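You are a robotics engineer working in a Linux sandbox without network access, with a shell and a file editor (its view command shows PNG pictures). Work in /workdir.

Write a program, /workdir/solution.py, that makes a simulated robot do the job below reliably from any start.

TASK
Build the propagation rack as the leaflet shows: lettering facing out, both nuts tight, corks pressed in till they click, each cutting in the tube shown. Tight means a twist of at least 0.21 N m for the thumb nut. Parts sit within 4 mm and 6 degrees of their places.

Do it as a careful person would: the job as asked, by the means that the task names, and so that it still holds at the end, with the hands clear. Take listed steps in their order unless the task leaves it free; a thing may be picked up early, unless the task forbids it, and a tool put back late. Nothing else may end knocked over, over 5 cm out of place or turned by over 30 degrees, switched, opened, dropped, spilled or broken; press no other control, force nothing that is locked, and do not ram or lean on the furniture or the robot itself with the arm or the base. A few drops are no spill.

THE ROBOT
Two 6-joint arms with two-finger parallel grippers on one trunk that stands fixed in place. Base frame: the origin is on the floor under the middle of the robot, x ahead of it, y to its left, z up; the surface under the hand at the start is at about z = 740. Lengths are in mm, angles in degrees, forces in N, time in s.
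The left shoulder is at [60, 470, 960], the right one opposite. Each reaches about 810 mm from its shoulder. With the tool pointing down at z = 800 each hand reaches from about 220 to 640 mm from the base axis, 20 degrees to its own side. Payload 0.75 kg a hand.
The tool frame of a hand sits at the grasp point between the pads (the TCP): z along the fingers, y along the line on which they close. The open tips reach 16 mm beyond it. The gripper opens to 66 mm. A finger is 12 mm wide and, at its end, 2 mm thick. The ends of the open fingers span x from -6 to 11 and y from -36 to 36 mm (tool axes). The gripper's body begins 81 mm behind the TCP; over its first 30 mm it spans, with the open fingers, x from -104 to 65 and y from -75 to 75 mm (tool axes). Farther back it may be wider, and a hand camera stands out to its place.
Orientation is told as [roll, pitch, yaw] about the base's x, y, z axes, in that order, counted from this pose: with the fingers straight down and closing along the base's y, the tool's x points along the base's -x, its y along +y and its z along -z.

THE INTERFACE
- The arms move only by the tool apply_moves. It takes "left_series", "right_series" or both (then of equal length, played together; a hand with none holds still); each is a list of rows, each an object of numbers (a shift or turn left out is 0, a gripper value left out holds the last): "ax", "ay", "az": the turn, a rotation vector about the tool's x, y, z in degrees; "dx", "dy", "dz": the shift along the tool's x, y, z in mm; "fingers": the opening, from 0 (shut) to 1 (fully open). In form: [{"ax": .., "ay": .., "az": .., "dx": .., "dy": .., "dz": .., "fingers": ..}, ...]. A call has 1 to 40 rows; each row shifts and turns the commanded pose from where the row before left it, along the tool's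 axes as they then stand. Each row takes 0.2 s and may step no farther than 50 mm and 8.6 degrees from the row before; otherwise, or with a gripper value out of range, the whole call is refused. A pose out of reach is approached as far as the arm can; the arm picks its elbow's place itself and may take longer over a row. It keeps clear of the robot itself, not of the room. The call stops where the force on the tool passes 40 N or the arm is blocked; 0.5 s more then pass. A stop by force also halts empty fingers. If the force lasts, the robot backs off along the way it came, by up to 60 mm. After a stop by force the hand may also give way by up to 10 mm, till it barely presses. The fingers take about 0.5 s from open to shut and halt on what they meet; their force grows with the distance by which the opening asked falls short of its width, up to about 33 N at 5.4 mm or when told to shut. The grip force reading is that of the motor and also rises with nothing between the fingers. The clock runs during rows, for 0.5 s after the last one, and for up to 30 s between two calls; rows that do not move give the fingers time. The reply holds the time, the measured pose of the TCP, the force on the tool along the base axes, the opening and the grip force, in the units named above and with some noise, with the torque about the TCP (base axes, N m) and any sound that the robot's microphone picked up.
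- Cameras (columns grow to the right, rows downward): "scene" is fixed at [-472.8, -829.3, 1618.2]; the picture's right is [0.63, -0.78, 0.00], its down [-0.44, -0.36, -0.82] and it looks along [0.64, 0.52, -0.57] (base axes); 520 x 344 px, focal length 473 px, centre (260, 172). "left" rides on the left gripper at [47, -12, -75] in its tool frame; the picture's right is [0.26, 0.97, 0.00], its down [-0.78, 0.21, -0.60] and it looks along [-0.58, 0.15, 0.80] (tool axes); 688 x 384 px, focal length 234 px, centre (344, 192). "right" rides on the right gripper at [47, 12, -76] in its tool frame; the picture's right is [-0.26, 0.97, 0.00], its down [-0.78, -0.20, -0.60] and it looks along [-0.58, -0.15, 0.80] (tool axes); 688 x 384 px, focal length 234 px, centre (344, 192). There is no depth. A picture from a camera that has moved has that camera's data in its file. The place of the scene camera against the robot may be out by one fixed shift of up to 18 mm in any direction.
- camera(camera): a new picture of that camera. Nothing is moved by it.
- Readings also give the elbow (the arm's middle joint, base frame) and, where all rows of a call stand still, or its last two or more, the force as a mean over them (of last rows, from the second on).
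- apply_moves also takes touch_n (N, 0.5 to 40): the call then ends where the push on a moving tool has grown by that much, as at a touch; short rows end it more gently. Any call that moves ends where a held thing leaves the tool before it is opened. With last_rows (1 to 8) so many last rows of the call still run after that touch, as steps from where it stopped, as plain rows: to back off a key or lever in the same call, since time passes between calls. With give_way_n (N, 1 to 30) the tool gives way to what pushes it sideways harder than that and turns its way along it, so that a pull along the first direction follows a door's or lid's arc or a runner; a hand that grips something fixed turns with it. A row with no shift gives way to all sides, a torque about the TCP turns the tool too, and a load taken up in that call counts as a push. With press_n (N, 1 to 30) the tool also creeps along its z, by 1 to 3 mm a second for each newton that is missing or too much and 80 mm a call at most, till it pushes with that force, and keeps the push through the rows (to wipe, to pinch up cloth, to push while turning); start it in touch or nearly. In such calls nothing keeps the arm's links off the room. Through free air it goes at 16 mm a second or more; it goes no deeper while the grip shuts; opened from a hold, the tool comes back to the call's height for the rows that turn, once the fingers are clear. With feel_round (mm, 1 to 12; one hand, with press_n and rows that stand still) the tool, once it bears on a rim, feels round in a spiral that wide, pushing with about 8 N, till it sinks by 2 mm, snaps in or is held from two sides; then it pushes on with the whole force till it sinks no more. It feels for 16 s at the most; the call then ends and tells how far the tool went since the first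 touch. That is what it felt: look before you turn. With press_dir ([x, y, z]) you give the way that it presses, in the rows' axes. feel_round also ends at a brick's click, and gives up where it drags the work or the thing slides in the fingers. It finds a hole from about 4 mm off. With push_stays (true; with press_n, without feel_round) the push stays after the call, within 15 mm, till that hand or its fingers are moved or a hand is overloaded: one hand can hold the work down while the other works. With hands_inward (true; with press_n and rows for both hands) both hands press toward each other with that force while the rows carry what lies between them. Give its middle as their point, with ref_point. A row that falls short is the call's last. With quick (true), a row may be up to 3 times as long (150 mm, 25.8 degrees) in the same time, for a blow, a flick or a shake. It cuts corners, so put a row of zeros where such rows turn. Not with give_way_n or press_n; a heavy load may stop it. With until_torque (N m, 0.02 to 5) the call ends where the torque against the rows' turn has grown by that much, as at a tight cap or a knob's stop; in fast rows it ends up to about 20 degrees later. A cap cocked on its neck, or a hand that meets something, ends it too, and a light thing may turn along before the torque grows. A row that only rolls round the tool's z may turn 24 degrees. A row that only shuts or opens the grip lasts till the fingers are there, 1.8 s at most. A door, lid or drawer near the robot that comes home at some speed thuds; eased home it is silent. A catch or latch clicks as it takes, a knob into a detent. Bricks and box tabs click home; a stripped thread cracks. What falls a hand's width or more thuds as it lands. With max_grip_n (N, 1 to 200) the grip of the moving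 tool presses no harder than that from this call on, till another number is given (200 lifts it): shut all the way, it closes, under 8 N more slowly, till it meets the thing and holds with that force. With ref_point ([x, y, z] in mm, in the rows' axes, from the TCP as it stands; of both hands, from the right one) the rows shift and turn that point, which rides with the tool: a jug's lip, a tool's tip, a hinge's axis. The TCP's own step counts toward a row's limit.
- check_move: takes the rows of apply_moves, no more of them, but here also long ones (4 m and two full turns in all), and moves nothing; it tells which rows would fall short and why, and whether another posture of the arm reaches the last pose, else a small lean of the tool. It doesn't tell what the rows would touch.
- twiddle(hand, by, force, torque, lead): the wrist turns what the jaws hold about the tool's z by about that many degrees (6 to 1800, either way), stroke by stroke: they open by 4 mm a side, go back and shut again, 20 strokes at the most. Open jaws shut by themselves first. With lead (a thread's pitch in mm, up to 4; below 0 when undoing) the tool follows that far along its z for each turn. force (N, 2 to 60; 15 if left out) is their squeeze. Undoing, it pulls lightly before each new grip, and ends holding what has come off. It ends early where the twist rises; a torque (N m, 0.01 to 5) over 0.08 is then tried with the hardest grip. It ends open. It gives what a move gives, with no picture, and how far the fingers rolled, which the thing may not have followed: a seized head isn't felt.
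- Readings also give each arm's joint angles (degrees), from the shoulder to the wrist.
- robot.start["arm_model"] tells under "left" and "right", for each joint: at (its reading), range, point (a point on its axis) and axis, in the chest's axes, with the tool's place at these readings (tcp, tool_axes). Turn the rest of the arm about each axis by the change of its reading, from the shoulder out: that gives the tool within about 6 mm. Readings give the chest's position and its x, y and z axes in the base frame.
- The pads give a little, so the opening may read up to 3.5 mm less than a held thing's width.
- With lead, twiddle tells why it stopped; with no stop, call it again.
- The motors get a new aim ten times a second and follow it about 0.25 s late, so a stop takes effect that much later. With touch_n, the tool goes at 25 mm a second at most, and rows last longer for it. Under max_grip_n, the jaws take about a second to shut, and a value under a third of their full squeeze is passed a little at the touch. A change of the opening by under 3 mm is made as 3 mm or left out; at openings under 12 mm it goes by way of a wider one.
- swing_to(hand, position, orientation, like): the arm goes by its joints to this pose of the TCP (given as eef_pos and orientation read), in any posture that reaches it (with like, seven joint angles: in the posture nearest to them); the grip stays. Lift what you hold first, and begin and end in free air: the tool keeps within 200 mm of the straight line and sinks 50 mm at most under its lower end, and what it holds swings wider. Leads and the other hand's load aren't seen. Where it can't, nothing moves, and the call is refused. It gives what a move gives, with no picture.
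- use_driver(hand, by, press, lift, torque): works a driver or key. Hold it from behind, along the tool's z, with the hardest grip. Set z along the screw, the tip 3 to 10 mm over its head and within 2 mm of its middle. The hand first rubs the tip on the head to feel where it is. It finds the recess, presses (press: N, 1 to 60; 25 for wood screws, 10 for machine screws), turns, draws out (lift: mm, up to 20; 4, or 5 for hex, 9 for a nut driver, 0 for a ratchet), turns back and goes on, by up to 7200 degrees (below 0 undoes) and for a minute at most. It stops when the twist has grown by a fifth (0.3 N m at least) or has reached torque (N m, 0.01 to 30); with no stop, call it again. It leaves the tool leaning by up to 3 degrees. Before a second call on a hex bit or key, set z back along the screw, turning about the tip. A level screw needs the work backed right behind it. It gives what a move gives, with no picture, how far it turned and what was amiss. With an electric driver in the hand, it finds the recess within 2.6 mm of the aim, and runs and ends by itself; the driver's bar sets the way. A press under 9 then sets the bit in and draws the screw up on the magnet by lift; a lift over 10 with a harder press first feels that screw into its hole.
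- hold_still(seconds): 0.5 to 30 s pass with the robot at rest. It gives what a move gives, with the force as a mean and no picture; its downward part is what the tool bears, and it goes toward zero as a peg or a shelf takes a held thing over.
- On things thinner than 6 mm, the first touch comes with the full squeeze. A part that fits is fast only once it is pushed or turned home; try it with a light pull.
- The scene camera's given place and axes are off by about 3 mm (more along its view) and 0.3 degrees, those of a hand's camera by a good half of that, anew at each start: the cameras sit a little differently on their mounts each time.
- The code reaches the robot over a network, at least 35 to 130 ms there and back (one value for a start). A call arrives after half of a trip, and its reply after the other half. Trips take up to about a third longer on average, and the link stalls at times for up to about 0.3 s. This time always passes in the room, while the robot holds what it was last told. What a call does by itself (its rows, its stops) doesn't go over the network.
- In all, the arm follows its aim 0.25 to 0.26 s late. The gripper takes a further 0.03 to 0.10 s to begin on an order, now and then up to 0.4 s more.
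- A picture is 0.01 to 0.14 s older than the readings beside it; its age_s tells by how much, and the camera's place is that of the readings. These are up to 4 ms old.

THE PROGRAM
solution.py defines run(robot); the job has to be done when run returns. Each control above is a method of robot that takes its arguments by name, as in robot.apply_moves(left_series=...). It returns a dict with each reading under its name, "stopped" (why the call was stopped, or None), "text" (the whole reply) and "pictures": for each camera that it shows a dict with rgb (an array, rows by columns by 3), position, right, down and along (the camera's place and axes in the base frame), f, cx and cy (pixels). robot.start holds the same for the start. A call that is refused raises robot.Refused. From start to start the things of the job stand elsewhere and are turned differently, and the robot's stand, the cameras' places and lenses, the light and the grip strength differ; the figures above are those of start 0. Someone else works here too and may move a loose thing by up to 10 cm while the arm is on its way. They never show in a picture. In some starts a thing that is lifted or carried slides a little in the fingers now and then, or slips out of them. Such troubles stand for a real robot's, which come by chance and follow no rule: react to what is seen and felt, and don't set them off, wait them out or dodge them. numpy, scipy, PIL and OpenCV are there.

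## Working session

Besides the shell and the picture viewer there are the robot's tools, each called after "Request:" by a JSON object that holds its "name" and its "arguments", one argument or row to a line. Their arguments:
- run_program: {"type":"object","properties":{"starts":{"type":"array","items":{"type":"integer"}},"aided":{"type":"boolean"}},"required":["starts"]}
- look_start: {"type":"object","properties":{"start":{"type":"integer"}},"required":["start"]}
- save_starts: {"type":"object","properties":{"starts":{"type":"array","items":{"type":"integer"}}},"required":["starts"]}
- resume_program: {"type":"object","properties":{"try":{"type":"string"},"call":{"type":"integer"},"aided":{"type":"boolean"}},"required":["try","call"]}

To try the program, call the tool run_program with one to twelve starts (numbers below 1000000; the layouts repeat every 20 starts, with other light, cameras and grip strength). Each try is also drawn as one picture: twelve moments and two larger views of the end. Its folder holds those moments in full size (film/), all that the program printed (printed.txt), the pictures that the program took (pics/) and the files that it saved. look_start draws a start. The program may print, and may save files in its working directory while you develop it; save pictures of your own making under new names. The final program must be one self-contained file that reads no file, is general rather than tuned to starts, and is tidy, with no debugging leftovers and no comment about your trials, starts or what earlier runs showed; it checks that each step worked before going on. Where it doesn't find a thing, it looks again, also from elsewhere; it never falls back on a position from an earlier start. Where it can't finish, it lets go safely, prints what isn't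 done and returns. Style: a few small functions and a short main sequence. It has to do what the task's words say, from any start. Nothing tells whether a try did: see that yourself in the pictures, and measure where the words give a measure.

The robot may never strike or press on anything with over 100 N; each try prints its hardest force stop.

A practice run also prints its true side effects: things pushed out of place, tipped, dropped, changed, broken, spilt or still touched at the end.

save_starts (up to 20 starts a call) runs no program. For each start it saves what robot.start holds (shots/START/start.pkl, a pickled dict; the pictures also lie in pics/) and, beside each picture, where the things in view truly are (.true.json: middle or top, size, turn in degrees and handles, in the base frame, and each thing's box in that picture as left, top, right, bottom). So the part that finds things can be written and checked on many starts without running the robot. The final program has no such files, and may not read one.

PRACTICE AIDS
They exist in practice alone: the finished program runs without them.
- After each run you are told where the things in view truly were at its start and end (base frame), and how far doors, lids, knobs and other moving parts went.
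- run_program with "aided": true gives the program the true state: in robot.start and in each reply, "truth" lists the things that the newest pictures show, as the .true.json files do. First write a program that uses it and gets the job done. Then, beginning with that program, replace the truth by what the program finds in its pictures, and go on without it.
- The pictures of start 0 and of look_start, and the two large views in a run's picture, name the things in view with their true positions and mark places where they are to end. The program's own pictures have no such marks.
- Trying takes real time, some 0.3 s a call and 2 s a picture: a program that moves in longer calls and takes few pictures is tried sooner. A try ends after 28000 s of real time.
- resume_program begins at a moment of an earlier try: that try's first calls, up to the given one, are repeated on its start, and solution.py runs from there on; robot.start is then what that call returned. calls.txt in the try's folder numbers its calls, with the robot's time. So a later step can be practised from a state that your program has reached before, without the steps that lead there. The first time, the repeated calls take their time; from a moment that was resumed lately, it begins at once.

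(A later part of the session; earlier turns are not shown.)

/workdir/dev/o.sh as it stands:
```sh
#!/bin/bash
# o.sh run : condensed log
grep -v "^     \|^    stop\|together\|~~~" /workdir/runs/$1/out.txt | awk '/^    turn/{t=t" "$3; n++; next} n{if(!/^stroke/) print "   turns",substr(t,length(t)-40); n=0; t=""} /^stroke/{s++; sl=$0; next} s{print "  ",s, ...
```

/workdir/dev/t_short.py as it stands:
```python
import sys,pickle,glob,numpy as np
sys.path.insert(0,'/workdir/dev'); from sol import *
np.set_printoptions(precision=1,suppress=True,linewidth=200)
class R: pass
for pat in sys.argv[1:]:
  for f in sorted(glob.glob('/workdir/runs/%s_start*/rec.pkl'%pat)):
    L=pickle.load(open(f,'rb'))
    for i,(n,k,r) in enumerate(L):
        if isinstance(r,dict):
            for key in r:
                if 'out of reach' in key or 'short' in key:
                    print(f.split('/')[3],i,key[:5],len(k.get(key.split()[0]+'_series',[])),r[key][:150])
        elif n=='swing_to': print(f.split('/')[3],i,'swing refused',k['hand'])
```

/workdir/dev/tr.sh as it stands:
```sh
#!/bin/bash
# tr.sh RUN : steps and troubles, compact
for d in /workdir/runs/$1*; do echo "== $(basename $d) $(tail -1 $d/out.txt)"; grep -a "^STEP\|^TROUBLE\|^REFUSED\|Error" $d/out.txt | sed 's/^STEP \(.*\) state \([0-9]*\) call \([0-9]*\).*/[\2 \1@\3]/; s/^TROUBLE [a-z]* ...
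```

Request:
{"name": "run_program", "arguments": {
  "starts": [500,504,508,511,509,515,514,531,502,516,505,519]
}}

```text
start 500: the program ran to its end; ended at 1651 s after 919 calls; force stops 0; side effects: none; picture: runs/044_start500/film.png
truly, at the start (base frame, mm): rack base middle [401.0, -90.0, 753.0], turned -86.0 degrees; rack rail middle [258.0, -56.0, 746.0], turned -96.0 degrees; name plate middle [285.0, 255.0, 770.0], turned -90.0 degrees; rack upright middle [445.0, 305.0, 798.0], turned -90.0 degrees; rack upright middle [445.0, 205.0, 798.0], turned -90.0 degrees; rooting tube middle [306.0, -325.0, 804.0], turned -90.0 degrees; green cutting middle [426.0, -437.0, 845.0], turned -90.0 degrees; rooting tube middle [306.0, -381.0, 804.0], turned -90.0 degrees; pink cutting middle [425.0, -325.0, 845.0], turned -90.0 degrees; rooting tube middle [306.0, -437.0, 804.0], turned -90.0 degrees; white cutting middle [426.0, -493.0, 845.0], turned -90.0 degrees; rooting tube middle [307.0, -493.0, 804.0], turned -90.0 degrees; purple cutting middle [425.0, -381.0, 845.0], turned -90.0 degrees; thumb nut middle [388.0, 263.0, 757.0], turned -88.0 degrees; thumb nut middle [268.0, 181.0, 757.0], turned -69.0 degrees; bored cork middle [335.0, 336.0, 760.0], turned -90.0 degrees
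truly, at the end (base frame, mm): rack base middle [395.0, -105.0, 753.0], turned -90.0 degrees; rack rail middle [415.0, -100.0, 842.0], turned -87.0 degrees; name plate middle [359.0, -105.0, 772.0], turned -90.0 degrees; rack upright middle [408.0, 42.0, 801.0], turned -90.0 degrees; rack upright middle [422.0, -241.0, 816.0], turned 107.0 degrees; rooting tube middle [306.0, -325.0, 804.0], turned -90.0 degrees; green cutting middle [426.0, -437.0, 845.0], turned -90.0 degrees; rooting tube middle [306.0, -381.0, 804.0], turned -90.0 degrees; pink cutting middle [425.0, -325.0, 845.0], turned -90.0 degrees; rooting tube middle [306.0, -437.0, 804.0], turned -90.0 degrees; white cutting middle [426.0, -493.0, 845.0], turned -90.0 degrees; rooting tube middle [307.0, -493.0, 804.0], turned -90.0 degrees; purple cutting middle [425.0, -381.0, 845.0], turned -90.0 degrees; thumb nut middle [408.0, 45.0, 847.0], turned 124.0 degrees; thumb nut middle [303.0, -112.0, 748.0], turned -103.0 degrees; bored cork middle [335.0, 228.0, 760.0], turned -90.0 degrees
Stopped, as the thumb nut does not go in. Not done: thumb nut, tube, tube, tube, tube, cork, cork, cork, cork, green cutting, pink cutting, white cutting, purple cutting.

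start 504: the program ran to its end; ended at 3305 s after 1734 calls; force stops 0; side effects: none; picture: runs/044_start504/film.png
truly, at the start (base frame, mm): rack base middle [501.0, 39.0, 753.0], turned -88.0 degrees; rack rail middle [361.0, 38.0, 746.0], turned -93.0 degrees; name plate middle [385.0, 355.0, 770.0], turned -90.0 degrees; rack upright middle [628.0, 415.0, 757.0], turned 161.0 degrees; rack upright middle [545.0, 305.0, 798.0], turned -90.0 degrees; rooting tube middle [399.0, -222.0, 804.0], turned -97.0 degrees; green cutting middle [505.0, -348.0, 845.0], turned -97.0 degrees; rooting tube middle [393.0, -278.0, 804.0], turned -97.0 degrees; pink cutting middle [535.0, -267.0, 750.0], turned 173.0 degrees; rooting tube middle [386.0, -334.0, 804.0], turned -97.0 degrees; white cutting middle [498.0, -404.0, 845.0], turned -97.0 degrees; rooting tube middle [379.0, -389.0, 804.0], turned -97.0 degrees; purple cutting middle [603.0, -310.0, 766.0], turned 36.0 degrees; thumb nut middle [488.0, 400.0, 757.0], turned -90.0 degrees; thumb nut middle [488.0, 310.0, 757.0], turned -90.0 degrees; bored cork middle [435.0, 436.0, 760.0], turned -90.0 degrees
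truly, at the end (base frame, mm): rack base middle [501.0, 39.0, 753.0], turned -88.0 degrees; rack rail middle [513.0, 38.0, 833.0], turned -88.0 degrees; name plate middle [465.0, 38.0, 772.0], turned -89.0 degrees; rack upright middle [509.0, 184.0, 800.0], turned -90.0 degrees; rack upright middle [517.0, -106.0, 800.0], turned -90.0 degrees; rooting tube middle [511.0, 128.0, 806.0], turned -12.0 degrees; green cutting middle [548.0, 129.0, 851.0], turned -88.0 degrees; rooting tube middle [513.0, 69.0, 806.0], turned 19.0 degrees; pink cutting middle [548.0, 57.0, 850.0], turned -107.0 degrees; rooting tube middle [515.0, 9.0, 806.0], turned 33.0 degrees; white cutting middle [551.0, 11.0, 851.0], turned -87.0 degrees; rooting tube middle [516.0, -52.0, 806.0], turned 44.0 degrees; purple cutting middle [553.0, -53.0, 851.0], turned -93.0 degrees; thumb nut middle [509.0, 184.0, 847.0], turned -175.0 degrees; thumb nut middle [517.0, -106.0, 847.0], turned 167.0 degrees; bored cork middle [512.0, 128.0, 862.0], turned -14.0 degrees

start 508: the program ran to its end; ended at 3243 s after 1704 calls; force stops 0; side effects: none; picture: runs/044_start508/film.png
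truly, at the start (base frame, mm): rack base middle [401.0, -56.0, 753.0], turned -93.0 degrees; rack rail middle [260.0, -56.0, 746.0], turned -87.0 degrees; name plate middle [285.0, 255.0, 770.0], turned -90.0 degrees; rack upright middle [445.0, 305.0, 798.0], turned -90.0 degrees; rack upright middle [445.0, 205.0, 798.0], turned -90.0 degrees; rooting tube middle [280.0, -332.0, 804.0], turned -81.0 degrees; green cutting middle [415.0, -424.0, 845.0], turned -81.0 degrees; rooting tube middle [288.0, -387.0, 804.0], turned -81.0 degrees; pink cutting middle [425.0, -269.0, 742.0], turned 100.0 degrees; rooting tube middle [297.0, -442.0, 804.0], turned -81.0 degrees; rooting tube middle [305.0, -498.0, 804.0], turned -81.0 degrees; purple cutting middle [490.0, -403.0, 763.0], turned -73.0 degrees; thumb nut middle [388.0, 300.0, 757.0], turned -90.0 degrees; thumb nut middle [388.0, 210.0, 757.0], turned -90.0 degrees; bored cork middle [335.0, 336.0, 760.0], turned -90.0 degrees; bored cork middle [335.0, 282.0, 760.0], turned -90.0 degrees
truly, at the end (base frame, mm): rack base middle [401.0, -56.0, 753.0], turned -93.0 degrees; rack rail middle [413.0, -57.0, 833.0], turned -93.0 degrees; name plate middle [366.0, -55.0, 772.0], turned -93.0 degrees; rack upright middle [421.0, 88.0, 800.0], turned -95.0 degrees; rack upright middle [405.0, -201.0, 800.0], turned 86.0 degrees; rooting tube middle [419.0, 32.0, 806.0], turned 116.0 degrees; green cutting middle [456.0, 28.0, 852.0], turned -96.0 degrees; rooting tube middle [416.0, -27.0, 806.0], turned 57.0 degrees; pink cutting middle [454.0, -27.0, 853.0], turned -89.0 degrees; rooting tube middle [412.0, -87.0, 806.0], turned 116.0 degrees; white cutting middle [449.0, -89.0, 851.0], turned -94.0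 degrees; rooting tube middle [409.0, -147.0, 806.0], turned 27.0 degrees; purple cutting middle [446.0, -149.0, 851.0], turned -93.0 degrees; thumb nut middle [421.0, 88.0, 847.0], turned 116.0 degrees; thumb nut middle [405.0, -201.0, 847.0], turned -178.0 degrees; bored cork middle [420.0, 32.0, 862.0], turned -3.0 degrees

start 511: the program ran to its end; ended at 3143 s after 1744 calls; force stops 0; side effects: none; picture: runs/044_start511/film.png
truly, at the start (base frame, mm): rack base middle [521.0, -65.0, 753.0], turned 92.0 degrees; rack rail middle [369.0, -79.0, 746.0], turned -94.0 degrees; name plate middle [385.0, 255.0, 770.0], turned -90.0 degrees; rack upright middle [545.0, 305.0, 798.0], turned -90.0 degrees; rack upright middle [545.0, 205.0, 798.0], turned -90.0 degrees; rooting tube middle [411.0, -328.0, 804.0], turned -91.0 degrees; green cutting middle [357.0, -367.0, 765.0], turned -35.0 degrees; rooting tube middle [410.0, -384.0, 804.0], turned -91.0 degrees; pink cutting middle [530.0, -330.0, 845.0], turned -91.0 degrees; rooting tube middle [409.0, -440.0, 804.0], turned -91.0 degrees; white cutting middle [528.0, -498.0, 845.0], turned -91.0 degrees; rooting tube middle [409.0, -496.0, 804.0], turned -91.0 degrees; purple cutting middle [530.0, -386.0, 845.0], turned -91.0 degrees; thumb nut middle [482.0, 267.0, 757.0], turned 91.0 degrees; thumb nut middle [488.0, 210.0, 757.0], turned -90.0 degrees; bored cork middle [435.0, 336.0, 760.0], turned -90.0 degrees
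truly, at the end (base frame, mm): rack base middle [521.0, -65.0, 753.0], turned 92.0 degrees; rack rail middle [510.0, -66.0, 833.0], turned -88.0 degrees; name plate middle [558.0, -63.0, 772.0], turned 92.0 degrees; rack upright middle [505.0, 80.0, 800.0], turned -88.0 degrees; rack upright middle [514.0, -210.0, 800.0], turned -88.0 degrees; rooting tube middle [506.0, 24.0, 806.0], turned 44.0 degrees; green cutting middle [476.0, -147.0, 851.0], turned 77.0 degrees; rooting tube middle [508.0, -35.0, 806.0], turned 15.0 degrees; pink cutting middle [477.0, -79.0, 851.0], turned 64.0 degrees; rooting tube middle [510.0, -95.0, 806.0], turned 61.0 degrees; white cutting middle [471.0, -38.0, 850.0], turned 94.0 degrees; rooting tube middle [512.0, -155.0, 806.0], turned -118.0 degrees; purple cutting middle [469.0, 22.0, 851.0], turned 94.0 degrees; thumb nut middle [505.0, 80.0, 847.0], turned 80.0 degrees; thumb nut middle [514.0, -210.0, 847.0], turned 133.0 degrees; bored cork middle [505.0, 24.0, 862.0], turned 149.0 degrees

start 509: the program ran to its end; ended at 3234 s after 1837 calls; force stops 0; side effects: none; picture: runs/044_start509/film.png
truly, at the start (base frame, mm): rack base middle [477.0, -24.0, 753.0], turned -97.0 degrees; rack rail middle [351.0, 4.0, 746.0], turned 90.0 degrees; name plate middle [335.0, 305.0, 770.0], turned -90.0 degrees; rack upright middle [593.0, 393.0, 766.0], turned 92.0 degrees; rack upright middle [495.0, 255.0, 798.0], turned -90.0 degrees; rooting tube middle [370.0, -266.0, 804.0], turned -90.0 degrees; green cutting middle [301.0, -288.0, 759.0], turned 144.0 degrees; rooting tube middle [370.0, -322.0, 804.0], turned -90.0 degrees; pink cutting middle [490.0, -266.0, 845.0], turned -90.0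 degrees; rooting tube middle [370.0, -378.0, 804.0], turned -90.0 degrees; white cutting middle [490.0, -434.0, 845.0], turned -90.0 degrees; rooting tube middle [370.0, -434.0, 804.0], turned -90.0 degrees; purple cutting middle [490.0, -322.0, 845.0], turned -90.0 degrees; thumb nut middle [438.0, 350.0, 757.0], turned -90.0 degrees; thumb nut middle [438.0, 260.0, 757.0], turned -90.0 degrees; bored cork middle [385.0, 386.0, 760.0], turned -90.0 degrees
truly, at the end (base frame, mm): rack base middle [477.0, -24.0, 753.0], turned -97.0 degrees; rack rail middle [489.0, -27.0, 833.0], turned 83.0 degrees; name plate middle [441.0, -20.0, 772.0], turned -97.0 degrees; rack upright middle [506.0, 118.0, 800.0], turned -99.0 degrees; rack upright middle [471.0, -169.0, 800.0], turned 81.0 degrees; rooting tube middle [501.0, 64.0, 806.0], turned -8.0 degrees; green cutting middle [538.0, 64.0, 853.0], turned -89.0 degrees; rooting tube middle [494.0, 4.0, 806.0], turned 18.0 degrees; pink cutting middle [530.0, -1.0, 851.0], turned -97.0 degrees; rooting tube middle [486.0, -56.0, 806.0], turned -142.0 degrees; white cutting middle [523.0, -62.0, 851.0], turned -99.0 degrees; rooting tube middle [479.0, -116.0, 806.0], turned 39.0 degrees; purple cutting middle [516.0, -121.0, 851.0], turned -98.0 degrees; thumb nut middle [506.0, 118.0, 847.0], turned 78.0 degrees; thumb nut middle [471.0, -169.0, 847.0], turned 10.0 degrees; bored cork middle [501.0, 64.0, 862.0], turned 141.0 degrees

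start 515: the program ran to its end; ended at 3146 s after 1771 calls; force stops 0; side effects: none; picture: runs/044_start515/film.png
truly, at the start (base frame, mm): rack base middle [506.0, -34.0, 753.0], turned -93.0 degrees; rack rail middle [382.0, -49.0, 746.0], turned -83.0 degrees; name plate middle [385.0, 305.0, 770.0], turned -90.0 degrees; rack upright middle [653.0, 379.0, 765.0], turned -93.0 degrees; rack upright middle [545.0, 255.0, 798.0], turned -90.0 degrees; rooting tube middle [417.0, -276.0, 804.0], turned -91.0 degrees; green cutting middle [535.0, -389.0, 845.0], turned -91.0 degrees; rooting tube middle [416.0, -332.0, 804.0], turned -91.0 degrees; pink cutting middle [536.0, -277.0, 845.0], turned -91.0 degrees; rooting tube middle [416.0, -388.0, 804.0], turned -91.0 degrees; white cutting middle [534.0, -445.0, 845.0], turned -91.0 degrees; rooting tube middle [415.0, -444.0, 804.0], turned -91.0 degrees; purple cutting middle [536.0, -333.0, 845.0], turned -91.0 degrees; thumb nut middle [488.0, 318.0, 757.0], turned -33.0 degrees; thumb nut middle [485.0, 406.0, 757.0], turned 97.0 degrees; bored cork middle [435.0, 386.0, 760.0], turned -90.0 degrees
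truly, at the end (base frame, mm): rack base middle [506.0, -34.0, 753.0], turned -93.0 degrees; rack rail middle [518.0, -34.0, 833.0], turned -93.0 degrees; name plate middle [471.0, -32.0, 772.0], turned -93.0 degrees; rack upright middle [525.0, 110.0, 800.0], turned 86.0 degrees; rack upright middle [511.0, -179.0, 800.0], turned -94.0 degrees; rooting tube middle [523.0, 56.0, 806.0], turned 26.0 degrees; green cutting middle [560.0, 53.0, 851.0], turned -95.0 degrees; rooting tube middle [521.0, -4.0, 806.0], turned 10.0 degrees; pink cutting middle [558.0, -3.0, 852.0], turned -89.0 degrees; rooting tube middle [517.0, -63.0, 806.0], turned 25.0 degrees; white cutting middle [554.0, -66.0, 851.0], turned -95.0 degrees; rooting tube middle [515.0, -123.0, 806.0], turned -123.0 degrees; purple cutting middle [551.0, -124.0, 851.0], turned -92.0 degrees; thumb nut middle [511.0, -179.0, 847.0], turned 86.0 degrees; thumb nut middle [525.0, 110.0, 847.0], turned -174.0 degrees; bored cork middle [524.0, 56.0, 862.0], turned -14.0 degrees

start 514: the program ran to its end; ended at 3109 s after 1755 calls; force stops 0; side effects: none; picture: runs/044_start514/film.png
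truly, at the start (base frame, mm): rack base middle [502.0, 33.0, 753.0], turned -86.0 degrees; rack rail middle [353.0, 22.0, 746.0], turned -101.0 degrees; name plate middle [385.0, 355.0, 770.0], turned -90.0 degrees; rack upright middle [545.0, 405.0, 798.0], turned -90.0 degrees; rack upright middle [545.0, 305.0, 798.0], turned -90.0 degrees; rooting tube middle [411.0, -231.0, 804.0], turned -89.0 degrees; green cutting middle [704.0, -386.0, 759.0], turned -171.0 degrees; rooting tube middle [413.0, -287.0, 804.0], turned -89.0 degrees; pink cutting middle [531.0, -228.0, 845.0], turned -89.0 degrees; rooting tube middle [414.0, -343.0, 804.0], turned -89.0 degrees; white cutting middle [535.0, -396.0, 845.0], turned -89.0 degrees; rooting tube middle [416.0, -399.0, 804.0], turned -89.0 degrees; purple cutting middle [532.0, -284.0, 845.0], turned -89.0 degrees; thumb nut middle [488.0, 400.0, 757.0], turned -90.0 degrees; thumb nut middle [488.0, 310.0, 757.0], turned -90.0 degrees; bored cork middle [435.0, 436.0, 760.0], turned -90.0 degrees
truly, at the end (base frame, mm): rack base middle [502.0, 33.0, 753.0], turned -86.0 degrees; rack rail middle [514.0, 33.0, 833.0], turned -85.0 degrees; name plate middle [466.0, 29.0, 772.0], turned -86.0 degrees; rack upright middle [503.0, 178.0, 800.0], turned -87.0 degrees; rooting tube middle [508.0, 123.0, 806.0], turned -8.0 degrees; green cutting middle [544.0, 124.0, 851.0], turned -89.0 degrees; rooting tube middle [512.0, 63.0, 806.0], turned 19.0 degrees; pink cutting middle [549.0, 68.0, 851.0], turned -82.0 degrees; rooting tube middle [517.0, 4.0, 806.0], turned 18.0 degrees; white cutting middle [554.0, 7.0, 851.0], turned -85.0 degrees; thumb nut middle [503.0, 178.0, 847.0], turned -54.0 degrees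; bored cork middle [508.0, 123.0, 862.0], turned 5.0 degrees; bored cork middle [513.0, 63.0, 862.0], turned 108.0 degrees; cuttings board middle [474.0, -313.0, 772.0], turned -89.0 degrees; fittings board middle [469.0, 355.0, 752.0], turned -90.0 degrees

start 531: the program ran to its end; ended at 3346 s after 1854 calls; force stops 0; side effects: none; picture: runs/044_start531/film.png
truly, at the start (base frame, mm): rack base middle [521.0, -65.0, 753.0], turned 92.0 degrees; rack rail middle [369.0, -79.0, 746.0], turned -94.0 degrees; name plate middle [385.0, 255.0, 770.0], turned -90.0 degrees; rack upright middle [545.0, 305.0, 798.0], turned -90.0 degrees; rack upright middle [545.0, 205.0, 798.0], turned -90.0 degrees; rooting tube middle [411.0, -329.0, 804.0], turned -91.0 degrees; green cutting middle [357.0, -367.0, 765.0], turned -35.0 degrees; rooting tube middle [410.0, -385.0, 804.0], turned -91.0 degrees; pink cutting middle [530.0, -330.0, 845.0], turned -91.0 degrees; rooting tube middle [409.0, -441.0, 804.0], turned -91.0 degrees; white cutting middle [528.0, -498.0, 845.0], turned -91.0 degrees; rooting tube middle [408.0, -497.0, 804.0], turned -91.0 degrees; purple cutting middle [529.0, -386.0, 845.0], turned -91.0 degrees; thumb nut middle [482.0, 267.0, 757.0], turned 91.0 degrees; thumb nut middle [488.0, 210.0, 757.0], turned -90.0 degrees; bored cork middle [435.0, 336.0, 760.0], turned -90.0 degrees
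truly, at the end (base frame, mm): rack base middle [521.0, -65.0, 753.0], turned 92.0 degrees; rack rail middle [510.0, -65.0, 833.0], turned -88.0 degrees; name plate middle [558.0, -64.0, 772.0], turned 92.0 degrees; rack upright middle [506.0, 79.0, 800.0], turned -89.0 degrees; rack upright middle [513.0, -211.0, 800.0], turned -90.0 degrees; rooting tube middle [506.0, 24.0, 806.0], turned 45.0 degrees; green cutting middle [475.0, -155.0, 851.0], turned 90.0 degrees; rooting tube middle [508.0, -35.0, 806.0], turned 15.0 degrees; pink cutting middle [475.0, -82.0, 851.0], turned 70.0 degrees; rooting tube middle [510.0, -95.0, 806.0], turned -148.0 degrees; white cutting middle [475.0, -18.0, 850.0], turned 64.0 degrees; rooting tube middle [512.0, -156.0, 806.0], turned -107.0 degrees; purple cutting middle [469.0, 26.0, 851.0], turned 88.0 degrees; thumb nut middle [506.0, 79.0, 847.0], turned 71.0 degrees; thumb nut middle [513.0, -211.0, 847.0], turned -72.0 degrees; bored cork middle [505.0, 25.0, 862.0], turned 136.0 degrees

start 502: the program ran to its end; ended at 1725 s after 960 calls; force stops 0; side effects: none; picture: runs/044_start502/film.png
truly, at the start (base frame, mm): rack base middle [522.0, 26.0, 753.0], turned -111.0 degrees; rack rail middle [355.0, 28.0, 746.0], turned -85.0 degrees; name plate middle [385.0, 355.0, 770.0], turned -90.0 degrees; rack upright middle [545.0, 405.0, 798.0], turned -90.0 degrees; rack upright middle [545.0, 305.0, 798.0], turned -90.0 degrees; rooting tube middle [420.0, -216.0, 804.0], turned -90.0 degrees; green cutting middle [540.0, -328.0, 845.0], turned -90.0 degrees; rooting tube middle [420.0, -272.0, 804.0], turned -90.0 degrees; pink cutting middle [540.0, -216.0, 845.0], turned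 -90.0 degrees; rooting tube middle [420.0, -328.0, 804.0], turned -90.0 degrees; rooting tube middle [420.0, -384.0, 804.0], turned -90.0 degrees; purple cutting middle [269.0, -284.0, 742.0], turned 27.0 degrees; thumb nut middle [488.0, 400.0, 757.0], turned -90.0 degrees; thumb nut middle [488.0, 310.0, 757.0], turned -90.0 degrees; bored cork middle [435.0, 436.0, 760.0], turned -90.0 degrees; bored cork middle [435.0, 382.0, 760.0], turned -90.0 degrees
truly, at the end (base frame, mm): rack base middle [523.0, 26.0, 753.0], turned -112.0 degrees; rack rail middle [533.0, 22.0, 833.0], turned -111.0 degrees; name plate middle [489.0, 40.0, 772.0], turned -111.0 degrees; rack upright middle [587.0, 157.0, 800.0], turned -111.0 degrees; rack upright middle [481.0, -113.0, 800.0], turned -114.0 degrees; rooting tube middle [392.0, 165.0, 795.0], turned -178.0 degrees; green cutting middle [540.0, -328.0, 845.0], turned -90.0 degrees; rooting tube middle [420.0, -272.0, 804.0], turned -90.0 degrees; pink cutting middle [540.0, -216.0, 845.0], turned -90.0 degrees; rooting tube middle [420.0, -328.0, 804.0], turned -90.0 degrees; white cutting middle [540.0, -384.0, 845.0], turned -90.0 degrees; rooting tube middle [420.0, -384.0, 804.0], turned -90.0 degrees; purple cutting middle [269.0, -284.0, 742.0], turned 27.0 degrees; thumb nut middle [587.0, 157.0, 847.0], turned 80.0 degrees; thumb nut middle [481.0, -113.0, 847.0], turned 144.0 degrees; bored cork middle [434.0, 436.0, 760.0], turned -90.0 degrees
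Stopped, as the left arm finds no clear way. Not done: tube, tube, tube, tube, cork, cork, cork, cork, green cutting, pink cutting, white cutting, purple cutting.

start 516: the program ran to its end; ended at 3216 s after 1830 calls; force stops 0; side effects: none; picture: runs/044_start516/film.png
truly, at the start (base frame, mm): rack base middle [466.0, -122.0, 753.0], turned -107.0 degrees; rack rail middle [309.0, -129.0, 746.0], turned -91.0 degrees; name plate middle [335.0, 205.0, 770.0], turned -90.0 degrees; rack upright middle [495.0, 255.0, 798.0], turned -90.0 degrees; rack upright middle [495.0, 155.0, 798.0], turned -90.0 degrees; rooting tube middle [351.0, -370.0, 804.0], turned -92.0 degrees; green cutting middle [466.0, -487.0, 845.0], turned -92.0 degrees; rooting tube middle [349.0, -426.0, 804.0], turned -92.0 degrees; pink cutting middle [471.0, -375.0, 845.0], turned -92.0 degrees; rooting tube middle [346.0, -482.0, 804.0], turned -92.0 degrees; white cutting middle [463.0, -543.0, 845.0], turned -92.0 degrees; rooting tube middle [344.0, -538.0, 804.0], turned -92.0 degrees; purple cutting middle [468.0, -431.0, 845.0], turned -92.0 degrees; thumb nut middle [431.0, 224.0, 757.0], turned -87.0 degrees; thumb nut middle [438.0, 160.0, 757.0], turned -90.0 degrees; bored cork middle [385.0, 286.0, 760.0], turned -90.0 degrees
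truly, at the end (base frame, mm): rack base middle [466.0, -122.0, 753.0], turned -107.0 degrees; rack rail middle [477.0, -126.0, 833.0], turned -107.0 degrees; name plate middle [432.0, -111.0, 772.0], turned -107.0 degrees; rack upright middle [520.0, 12.0, 800.0], turned -107.0 degrees; rack upright middle [435.0, -264.0, 800.0], turned 72.0 degrees; rooting tube middle [504.0, -39.0, 806.0], turned 28.0 degrees; green cutting middle [539.0, -50.0, 851.0], turned -108.0 degrees; rooting tube middle [487.0, -97.0, 806.0], turned -152.0 degrees; pink cutting middle [521.0, -108.0, 851.0], turned -108.0 degrees; rooting tube middle [469.0, -155.0, 806.0], turned 131.0 degrees; white cutting middle [504.0, -165.0, 851.0], turned -107.0 degrees; rooting tube middle [451.0, -211.0, 806.0], turned 17.0 degrees; purple cutting middle [485.0, -226.0, 851.0], turned -114.0 degrees; thumb nut middle [520.0, 12.0, 847.0], turned 16.0 degrees; thumb nut middle [435.0, -264.0, 847.0], turned 24.0 degrees; bored cork middle [504.0, -39.0, 862.0], turned 131.0 degrees

start 505: the program ran to its end; ended at 3020 s after 1676 calls; force stops 0; side effects: none; picture: runs/044_start505/film.png
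truly, at the start (base frame, mm): rack base middle [423.0, -73.0, 753.0], turned -84.0 degrees; rack rail middle [259.0, -100.0, 746.0], turned -86.0 degrees; name plate middle [285.0, 255.0, 770.0], turned -90.0 degrees; rack upright middle [445.0, 305.0, 798.0], turned -90.0 degrees; rack upright middle [445.0, 205.0, 798.0], turned -90.0 degrees; rooting tube middle [315.0, -318.0, 804.0], turned -89.0 degrees; green cutting middle [437.0, -427.0, 845.0], turned -89.0 degrees; rooting tube middle [316.0, -374.0, 804.0], turned -89.0 degrees; pink cutting middle [434.0, -315.0, 845.0], turned -89.0 degrees; rooting tube middle [318.0, -430.0, 804.0], turned -89.0 degrees; white cutting middle [438.0, -483.0, 845.0], turned -89.0 degrees; rooting tube middle [319.0, -486.0, 804.0], turned -89.0 degrees; purple cutting middle [436.0, -371.0, 845.0], turned -89.0 degrees; thumb nut middle [388.0, 300.0, 757.0], turned -90.0 degrees; thumb nut middle [384.0, 376.0, 750.0], turned 176.0 degrees; bored cork middle [335.0, 336.0, 760.0], turned -90.0 degrees
truly, at the end (base frame, mm): rack base middle [423.0, -73.0, 753.0], turned -84.0 degrees; rack rail middle [435.0, -71.0, 833.0], turned -84.0 degrees; name plate middle [388.0, -77.0, 772.0], turned -84.0 degrees; rack upright middle [450.0, -215.0, 800.0], turned 96.0 degrees; rooting tube middle [427.0, 19.0, 806.0], turned 20.0 degrees; green cutting middle [462.0, 26.0, 851.0], turned -78.0 degrees; rooting tube middle [433.0, -41.0, 806.0], turned 49.0 degrees; pink cutting middle [470.0, -39.0, 851.0], turned -86.0 degrees; rooting tube middle [439.0, -101.0, 806.0], turned -54.0 degrees; white cutting middle [477.0, -98.0, 853.0], turned -86.0 degrees; rooting tube middle [446.0, -160.0, 806.0], turned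 -23.0 degrees; purple cutting middle [483.0, -156.0, 852.0], turned -85.0 degrees; thumb nut middle [450.0, -215.0, 847.0], turned 49.0 degrees; thumb nut middle [420.0, 72.0, 847.0], turned 30.0 degrees; bored cork middle [427.0, 19.0, 862.0], turned 109.0 degrees; bored cork middle [434.0, -41.0, 862.0], turned 113.0 degrees

start 519: the program ran to its end; ended at 3424 s after 1866 calls; force stops 0; side effects: none; picture: runs/044_start519/film.png
truly, at the start (base frame, mm): rack base middle [451.0, -181.0, 753.0], turned -80.0 degrees; rack rail middle [304.0, -193.0, 746.0], turned -91.0 degrees; name plate middle [335.0, 155.0, 770.0], turned -90.0 degrees; rack upright middle [597.0, 191.0, 748.0], turned -147.0 degrees; rack upright middle [495.0, 105.0, 798.0], turned -90.0 degrees; rooting tube middle [370.0, -416.0, 804.0], turned -90.0 degrees; green cutting middle [490.0, -528.0, 845.0], turned -90.0 degrees; rooting tube middle [370.0, -472.0, 804.0], turned -90.0 degrees; pink cutting middle [490.0, -416.0, 845.0], turned -90.0 degrees; rooting tube middle [370.0, -528.0, 804.0], turned -90.0 degrees; white cutting middle [490.0, -584.0, 845.0], turned -90.0 degrees; rooting tube middle [370.0, -584.0, 804.0], turned -90.0 degrees; purple cutting middle [490.0, -472.0, 845.0], turned -90.0 degrees; thumb nut middle [437.0, 164.0, 757.0], turned -73.0 degrees; thumb nut middle [439.0, 234.0, 757.0], turned 99.0 degrees; bored cork middle [385.0, 236.0, 760.0], turned -90.0 degrees
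truly, at the end (base frame, mm): rack base middle [451.0, -181.0, 753.0], turned -80.0 degrees; rack rail middle [464.0, -178.0, 833.0], turned -80.0 degrees; name plate middle [416.0, -186.0, 772.0], turned -80.0 degrees; rack upright middle [439.0, -36.0, 800.0], turned -82.0 degrees; rack upright middle [488.0, -322.0, 800.0], turned 98.0 degrees; rooting tube middle [449.0, -89.0, 806.0], turned 40.0 degrees; green cutting middle [486.0, -82.0, 851.0], turned -79.0 degrees; rooting tube middle [460.0, -149.0, 806.0], turned 114.0 degrees; pink cutting middle [496.0, -142.0, 851.0], turned -78.0 degrees; rooting tube middle [470.0, -208.0, 806.0], turned 69.0 degrees; white cutting middle [507.0, -201.0, 852.0], turned -80.0 degrees; rooting tube middle [480.0, -267.0, 806.0], turned 10.0 degrees; purple cutting middle [517.0, -261.0, 850.0], turned -81.0 degrees; thumb nut middle [488.0, -322.0, 847.0], turned 59.0 degrees; thumb nut middle [439.0, -36.0, 847.0], turned -166.0 degrees; bored cork middle [450.0, -89.0, 862.0], turned -9.0 degrees
```

```bash
cd /workdir; dev/tr.sh 044 | sed 's/\[\([0-9]*\) \([a-z]*\)@[0-9]*\]/\1/g' | cut -c1-220; python3 dev/t_short.py 044 | tail -30
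```

```text
== 044_start500 cpu 142.1 calls 919
 1 2 3 4 5 6 !right arm was stopped: row 12 (row 12: the arm would meet the other arm; short by 0.0 mm REFUSED swing_to it found no way there; nothing moved !base lost !nut does not go in x10
== 044_start502 cpu 98.2 calls 960
 1 2 3 4 5 6 7 !left arm finds no clear way x12
== 044_start504 cpu 177.9 calls 1734
 1 2 3 4 5 6 7 8 9 10 11 12 !cork lost 13 14 15 16 17 18
== 044_start505 cpu 168.8 calls 1676
 1 2 3 4 5 6 7 8 9 10 11 12 13 14 15 16 17 18
== 044_start508 cpu 179.1 calls 1704
 1 2 3 4 5 6 7 8 !tube does not go in x2 9 10 11 12 13 14 15 16 17 18
== 044_start509 cpu 139.2 calls 1837
 1 2 3 4 !rail lost 5 6 7 8 !tube does not go in 9 10 11 12 13 14 15 16 17 18
== 044_start511 cpu 140.2 calls 1744
 1 2 3 4 5 6 !nut lost 7 8 9 10 11 12 13 14 15 16 17 18
== 044_start514 cpu 133.8 calls 1755
 1 2 3 4 5 !nut does not go in 6 7 8 9 10 11 12 13 14 15 16 17 18 !green lost
== 044_start515 cpu 136.5 calls 1771
 1 2 3 4 5 6 7 8 9 10 11 12 13 14 15 16 17 18
== 044_start516 cpu 139.4 calls 1830
 1 2 3 4 5 !left arm was stopped: the held thing left the tool 6 7 8 9 10 11 12 !left arm cannot reach there 13 14 15 16 17 18 !purple does not go in
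== 044_start519 cpu 137.8 calls 1866
 1 2 !left arm was stopped: the held thing left the tool !right arm finds no clear way x4 3 4 5 6 7 8 9 10 11 12 13 14 15 16 17 18
== 044_start531 cpu 160.5 calls 1854
 1 2 3 4 5 6 7 8 9 10 11 12 13 14 15 16 17 !right arm cannot reach there x2 18 !green does not go in
044_start500 623 right 16 row 12 (row 12: the arm would meet the other arm; short by 0.0 mm and 5.0 degrees)
044_start500 624 swing refused left
```

```bash
cd /workdir; dev/o.sh 044_start500 170 | head -150; ls runs/044_start500/snap
```

```text
fit rail [254.11 -53.68 745.53] 0.26 0.8 853.54 [0.8 0.8]
fit base [397.81 -86.62 753.31] 0.12 0.75 1656.86 [0.75 0.47 0.43 0.29 0.46 0.29]
fit parts tray [379.18 258.51 748.55] 0.07 0.45 1715.31 [0.45 0.33 0.35 0.32]
fit parts tray [379.19 258.51 748.54] 0.1 0.46 1716.82 [0.36 0.46 0.33 0.28]
fit parts tray [374.28 258.45 748.87] 0.07 0.55 1730.66 [0.33 0.35 0.36 0.55]
fit plant tray [ 355.69 -406.4   758.78] 0.14 0.54 1902.17 [0.3  0.14 0.54 0.18]
fit name plate [278.97 258.29 768.54] 0.81 0.79 220.11 [0.79]
fit upright [438.23 309.29 794.56] 0.2 0.79 394.12 [0.79]
fit upright [438.94 208.84 794.03] 0.4 0.73 362.83 [0.73]
fit cork [328.12 339.02 759.89] 0.11 0.68 284.39 [0.69]
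fit cork [328.56 285.15 759.88] 0.11 0.71 279.14 [0.71]
fit cork [329.04 231.27 759.69] 0.11 0.75 285.71 [0.74]
fit cork [328.08 176.83 760.31] 0.08 0.08 274.09 [0.07]
fit tube [ 303.17 -322.62  803.75] 0.17 0.44 230.51 [0.44]
fit tube [ 304.42 -379.39  803.6 ] 0.88 0.38 208.0 [0.38]
fit tube [ 305.07 -435.83  803.89] 1.26 0.39 216.56 [0.39]
fit tube [ 305.16 -492.29  803.78] 1.26 0.34 214.27 [0.34]
fit green cutting [ 389.89 -321.77  842.48] 3.1 0.68 277.3 [0.67]
fit pink cutting [ 390.36 -377.82  842.45] 3.18 0.65 289.66 [0.65]
fit white cutting [ 391.26 -434.07  842.65] 2.95 0.68 280.04 [0.68]
fit purple cutting [ 392.11 -490.88  842.07] 3.02 0.66 231.5 [0.67]
fit thumb nut [381.55 266.64 756.5 ] 0.03 0.74 200.35 [0.75]
fit thumb nut [733.35 -92.19 753.77] 64.69 0.38 148.26 [0.25 0.27 0.17 0.29 0.26 0.31 0.31 0.31 0.28 0.36 0.3  0.38 0.29 0.36 0.3  0.3  0.28 0.27 0.3  0.19 0.07 0.29 0.33
fit thumb nut [768.07 -98.82 748.3 ] 0.01 0.31 141.19 [0.28 0.28 0.31 0.3  0.33 0.3  0.3  0.29 0.31 0.3  0.31 0.32 0.32 0.33 0.32 0.31 0.3  0.27 0.32 0.31 0.3  0.3  0.33 
fit thumb nut [697.8  -86.15 754.46] 64.81 0.34 191.2 [0.24 0.27 0.28 0.25 0.22 0.22 0.21 0.12 0.29 0.15 0.23 0.29 0.33 0.31 0.29 0.27 0.21 0.21 0.1  0.26 0.26 0.15 0.28 
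fit thumb nut [ 747.94 -116.62  766.48] 0.01 0.31 176.52 [0.31 0.31 0.33 0.37 0.32 0.36 0.37 0.33 0.37 0.34 0.38 0.31 0.36 0.39 0.37 0.37 0.36 0.31 0.36 0.36 0.38 0.37 0.
fit cork [323.74 149.   759.26] 0.03 0.7 286.44 [0.7]
lettering 0.0 [0.12 0.12 0.47]
leaves [[0.   0.   0.7  0.03]
 [0.53 0.04 0.   0.  ]
 [0.61 0.09 0.18 0.89]
 [0.   0.86 0.03 0.  ]]
fit thumb nut [732.19 -90.95 752.99] 56.19 0.23 138.79 [0.23]
fit thumb nut [ 670.4  -123.7   748.92] 0.02 0.29 165.72 [0.27 0.27 0.31 0.22 0.1  0.27 0.26 0.24 0.28 0.26 0.28 0.28 0.29 0.33 0.3  0.28 0.29 0.25 0.26 0.14 0.29 0.25 0.
fit thumb nut [742.76 -91.63 754.83] 80.2 0.34 149.64 [0.23 0.24 0.04 0.24 0.22 0.28 0.32 0.29 0.24 0.26 0.28 0.27 0.19 0.29 0.25 0.24 0.24 0.24 0.35 0.3  0.25 0.25 0.24 
fit thumb nut [ 703.46 -115.6   755.79] 85.02 0.33 136.4 [0.25 0.26 0.3  0.28 0.25 0.25 0.31 0.29 0.32 0.28 0.27 0.27 0.27 0.23 0.04 0.25 0.26 0.26 0.29 0.34 0.31 0.26 0.
fit thumb nut [707.44 -89.51 753.74] 64.75 0.35 135.79 [0.27 0.24 0.28 0.21 0.19 0.25 0.31 0.35 0.26 0.23 0.2  0.25 0.29 0.23 0.23 0.23 0.21 0.2  0.29 0.27 0.25 0.19 0.21
fit thumb nut [262.41 183.84 756.51] 0.02 0.61 126.15 [0.6  0.44 0.66 0.36 0.22 0.25 0.26 0.23 0.22 0.27 0.29 0.34 0.43 0.32 0.39 0.31 0.18 0.2  0.25 0.28 0.24 0.2  0.2  
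fit thumb nut [740.51 339.45 843.2 ] 0.0 0.06 17.6 [0.06 0.05 0.05 0.06 0.07 0.06 0.05 0.06 0.09 0.07 0.07 0.05 0.05 0.05 0.08 0.06 0.06 0.06 0.06 0.06 0.08 0.06 0.08 0.0
fit thumb nut [ 744.88 -219.1   753.14] 20.8 0.45 62.54 [0.36 0.34 0.45 0.34 0.31 0.34 0.32 0.31 0.3  0.31 0.31 0.02 0.26 0.31 0.27 0.36 0.36 0.16 0.37 0.3  0.32 0.37 0.0
fit thumb nut [ 728.18 -200.01  753.3 ] 0.02 0.43 68.97 [0.43 0.42 0.35 0.26 0.34 0.38 0.39 0.34 0.28 0.29 0.35 0.35 0.31 0.24 0.27 0.28 0.33 0.35 0.35 0.32 0.32 0.26 0.3
FOUND 
   base [398. -86. 753.] 0 0.39
   parts tray [374. 259. 749.] 0 0.32
   plant tray [ 353. -406.  762.] 0 0.31
   name plate [279. 259. 769.] 1 0.69
   upright [439. 309. 793.] 0 0.66
   upright [439. 209. 792.] 1 0.60
   rail [254. -53. 746.] 0 0.38
   thumb nut [382. 266. 756.] 0 0.36
   thumb nut [263. 184. 756.] 0 0.23
   tube [ 303. -323.  803.] 0 0.44
   tube [ 305. -379.  803.] 1 0.38
   tube [ 305. -436.  804.] 1 0.39
   tube [ 305. -492.  803.] 1 0.34
   cork [328. 339. 759.] 0 0.55
   cork [329. 285. 759.] 0 0.58
   cork [329. 231. 759.] 0 0.62
   cork [324. 149. 759.] 0 0.32
   green cutting [ 392. -434.  843.] 3 0.57
   pink cutting [ 391. -321.  843.] 3 0.57
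   white cutting [ 393. -490.  842.] 3 0.55
   purple cutting [ 391. -377.  843.] 3 0.54
STEP name plate state 1 call 164 t 303
  plan name plate 3.18 inf
take name plate left lean 30.76 width 5.0
    settled 49.8 [ 0.42  1.54  0.    0.13  0.12 -0.08]
  shut [-1.53  1.31  0.61 -0.14 -0.25 -0.01] 3.7
  slid? [-0.25 -0.03 -0.14 -0.08  0.71  0.1 ] 0.86
  slid? [ 0.01 -0.02 -0.07  0.02  0.    0.01] 0.88
    settled 29.76 [-0.11 -0.92  0.06  0.21  0.4  -0.22]
  worked 0.36 2
  on rack name plate [-0.01  0.18 -0.13 -0.07  0.09 -0.02]
STEP upright state 2 call 205 t 385
  plan upright inf 3.25
take upright left lean 0.25 width 16.0
    settled 49.28 [ 0.03  1.56 -0.    0.13 -0.19 -0.2 ]
  shut [ 0.1  -0.27 -0.1   0.19  0.16 -0.09] 14.7
  slid? [-0.02  0.    0.04 -0.   -0.01  0.06] 0.77
    settled 28.8 [2.04 0.25 0.03 0.21 0.25 0.11]
  down [ 0.67  0.83 -0.7   0.36 -0.11  0.42]
  plan upright 1.41 inf
take upright right lean 15.26 width 44.0
    settled 49.79 [ 0.55 -0.87  0.    0.12  0.07 -0.08]
  shut [-0.2  -1.13  0.76  0.18 -0.5   0.11] 42.9
  slid? [-1.51  1.33 -0.13 -0.01  0.93  0.41] 0.7
    settled 35.25 [ 0.17 -1.09 -0.04 -0.03 -0.08  0.35]
  worked 0.84 2
  on rack upright [ 0.41 -0.28  0.    0.09 -0.49 -0.16]
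STEP upright state 3 call 276 t 515
  plan upright 1.13 inf
take upright left lean 1.1 width 44.0
    settled 50.86 [-0.33 -1.03  0.   -0.09  0.23  0.02]
  shut [-0.2  -0.28 -0.51 -0.13 -0.18  0.24] 42.9
  slid? [ 0.29 -0.7   0.24 -0.01  0.11  0.2 ] 0.7
    settled 33.31 [-0.71 -0.94  0.03 -0.22  0.3   0.03]
  worked 0.68 2
  on rack upright [-0.52  0.01  0.16  0.12  0.16  0.01]
STEP rail state 4 call 319 t 608
  plan rail 2.57 inf
take rail right lean 0.05 width 44.0
    settled 50.51 [ 0.46  0.23  0.    0.04 -0.07 -0.2 ]
  shut [-0.89 -0.35 -1.28  0.05 -0.18  0.02] 43.1
  slid? [ 0.64  1.19  0.14 -0.66  0.1   0.15] 0.84
    settled 43.25 [ 0.96 -1.61  0.02  0.21  0.14  0.12]
  worked 0.37 2
  on rack rail [-0.63  0.47 -0.03 -0.09  0.05  0.18]
STEP thumb nut state 5 call 366 t 686
  plan thumb nut 2.0 inf
take thumb nut left lean 0.34 width 30.0
    settled 49.26 [-0.33 -0.17  0.    0.06 -0.05 -0.02]
  shut [-0.09 -0.64 -0.34  0.15 -0.   -0.22] 29.0
  slid? [-2.56  0.91 -2.41 -0.19 -2.63 -0.  ] 0.65
    settled 19.86 [ 0.87 -1.97  0.    0.55 -0.03  0.18]
  worked -0.37 0
   turns  0.12
  on rack thumb nut [ 0.07 -0.04 -0.92  0.04 -0.14  6.39]
  on rack thumb nut [ 0.16  0.14 -0.74 -0.02 -0.17  6.39]
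    settled 17.62 [-0.27 -0.19  0.    0.07 -0.01  0.07]
   turns  0.15 0.12 0.17 0.09 0.11
   1 strokes, last stroke 328 lean 0.0 height 5.26 28.6
  on rack thumb nut [ 0.27  0.29 -1.46 -0.03 -0.17  6.39]
    settled 22.12 [1.12 1.02 0.   0.07 0.09 0.36]
   turns  0.12 0.16 0.11 0.13 0.14
   1 strokes, last stroke 328 lean 0.0 height 4.53 28.6
  on rack thumb nut [ 0.37  0.34 -1.95 -0.01 -0.16  6.39]
    settled 22.1 [-0.13  1.15  0.   -0.12 -0.01 -0.03]
   turns  0.11 0.11 0.1 0.17 0.14
   1 strokes, last stroke 328 lean 0.0 height 4.05 28.8
  on rack thumb nut [ 0.42  0.46 -2.87 -0.02 -0.21  6.39]
    settled 21.11 [0.07 0.45 0.   0.17 0.09 0.16]
   turns 7 0.13 0.14 0.12 0.15 0.16 0.18 0.18 0.14
   1 strokes, last stroke 328 lean 0.0 height 3.12 29.0
  on rack thumb nut [ 0.48  0.53 -3.71 -0.01 -0.21  6.39]
    settled 18.79 [0.89 0.74 0.   0.07 0.09 0.17]
   turns 2 0.06 0.15 0.15 0.17 0.13 0.15 0.13 0.11
   1 strokes, last stroke 328 lean 0.0 height 2.28 28.8
  on rack thumb nut [ 0.49  0.57 -4.51 -0.   -0.24  6.39]
    settled 18.37 [-0.68  0.33  0.   -0.02 -0.21 -0.02]
   turns 07 0.13 0.11 0.13 0.12 0.16 0.12 0.15 0.2
   1 strokes, last stroke 328 lean 0.0 height 1.49 28.4
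  on rack thumb nut [ 0.47  0.58 -5.42 -0.01 -0.27  6.39]
    settled 20.4 [0.73 0.08 0.   0.07 0.39 0.08]
   turns 3 0.11 0.16 0.13 0.13 0.15 0.29 0.41 0.46
   1 strokes, last stroke 328 lean 0.0 height 0.58 28.6
STEP thumb nut state 6 call 585 t 1112
  plan thumb nut 5.26 inf
take thumb nut right lean 40.0 width 30.0
    settled 45.65 [ 1.25  2.22 -0.   -0.5   0.21 -0.01]
  shut [-1.45  0.69  0.39 -0.45 -0.66  0.17] 28.8
001_closer_thumb_nut.png
002_take_name_plate.png
003_up_name_plate.png
004_seated_name_plate.png
005_take_upright.png
006_take_upright.png
007_up_upright.png
008_seated_upright.png
009_take_upright.png
010_up_upright.png
011_seated_upright.png
012_take_rail.png
013_up_rail.png
014_seated_rail.png
015_take_thumb_nut.png
016_up_thumb_nut.png
017_seated_thumb_nut.png
018_take_thumb_nut.png
019_up_thumb_nut.png
020_closer_base.png
021_up_thumb_nut.png
022_stuck_thumb_nut.png
023_up_thumb_nut.png
024_stuck_thumb_nut.png
025_up_thumb_nut.png
026_stuck_thumb_nut.png
027_up_thumb_nut.png
028_stuck_thumb_nut.png
029_up_thumb_nut.png
030_stuck_thumb_nut.png
031_up_thumb_nut.png
032_stuck_thumb_nut.png
033_up_thumb_nut.png
034_stuck_thumb_nut.png
035_up_thumb_nut.png
036_stuck_thumb_nut.png
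037_up_thumb_nut.png
038_stuck_thumb_nut.png
039_up_thumb_nut.png
040_stuck_thumb_nut.png
```

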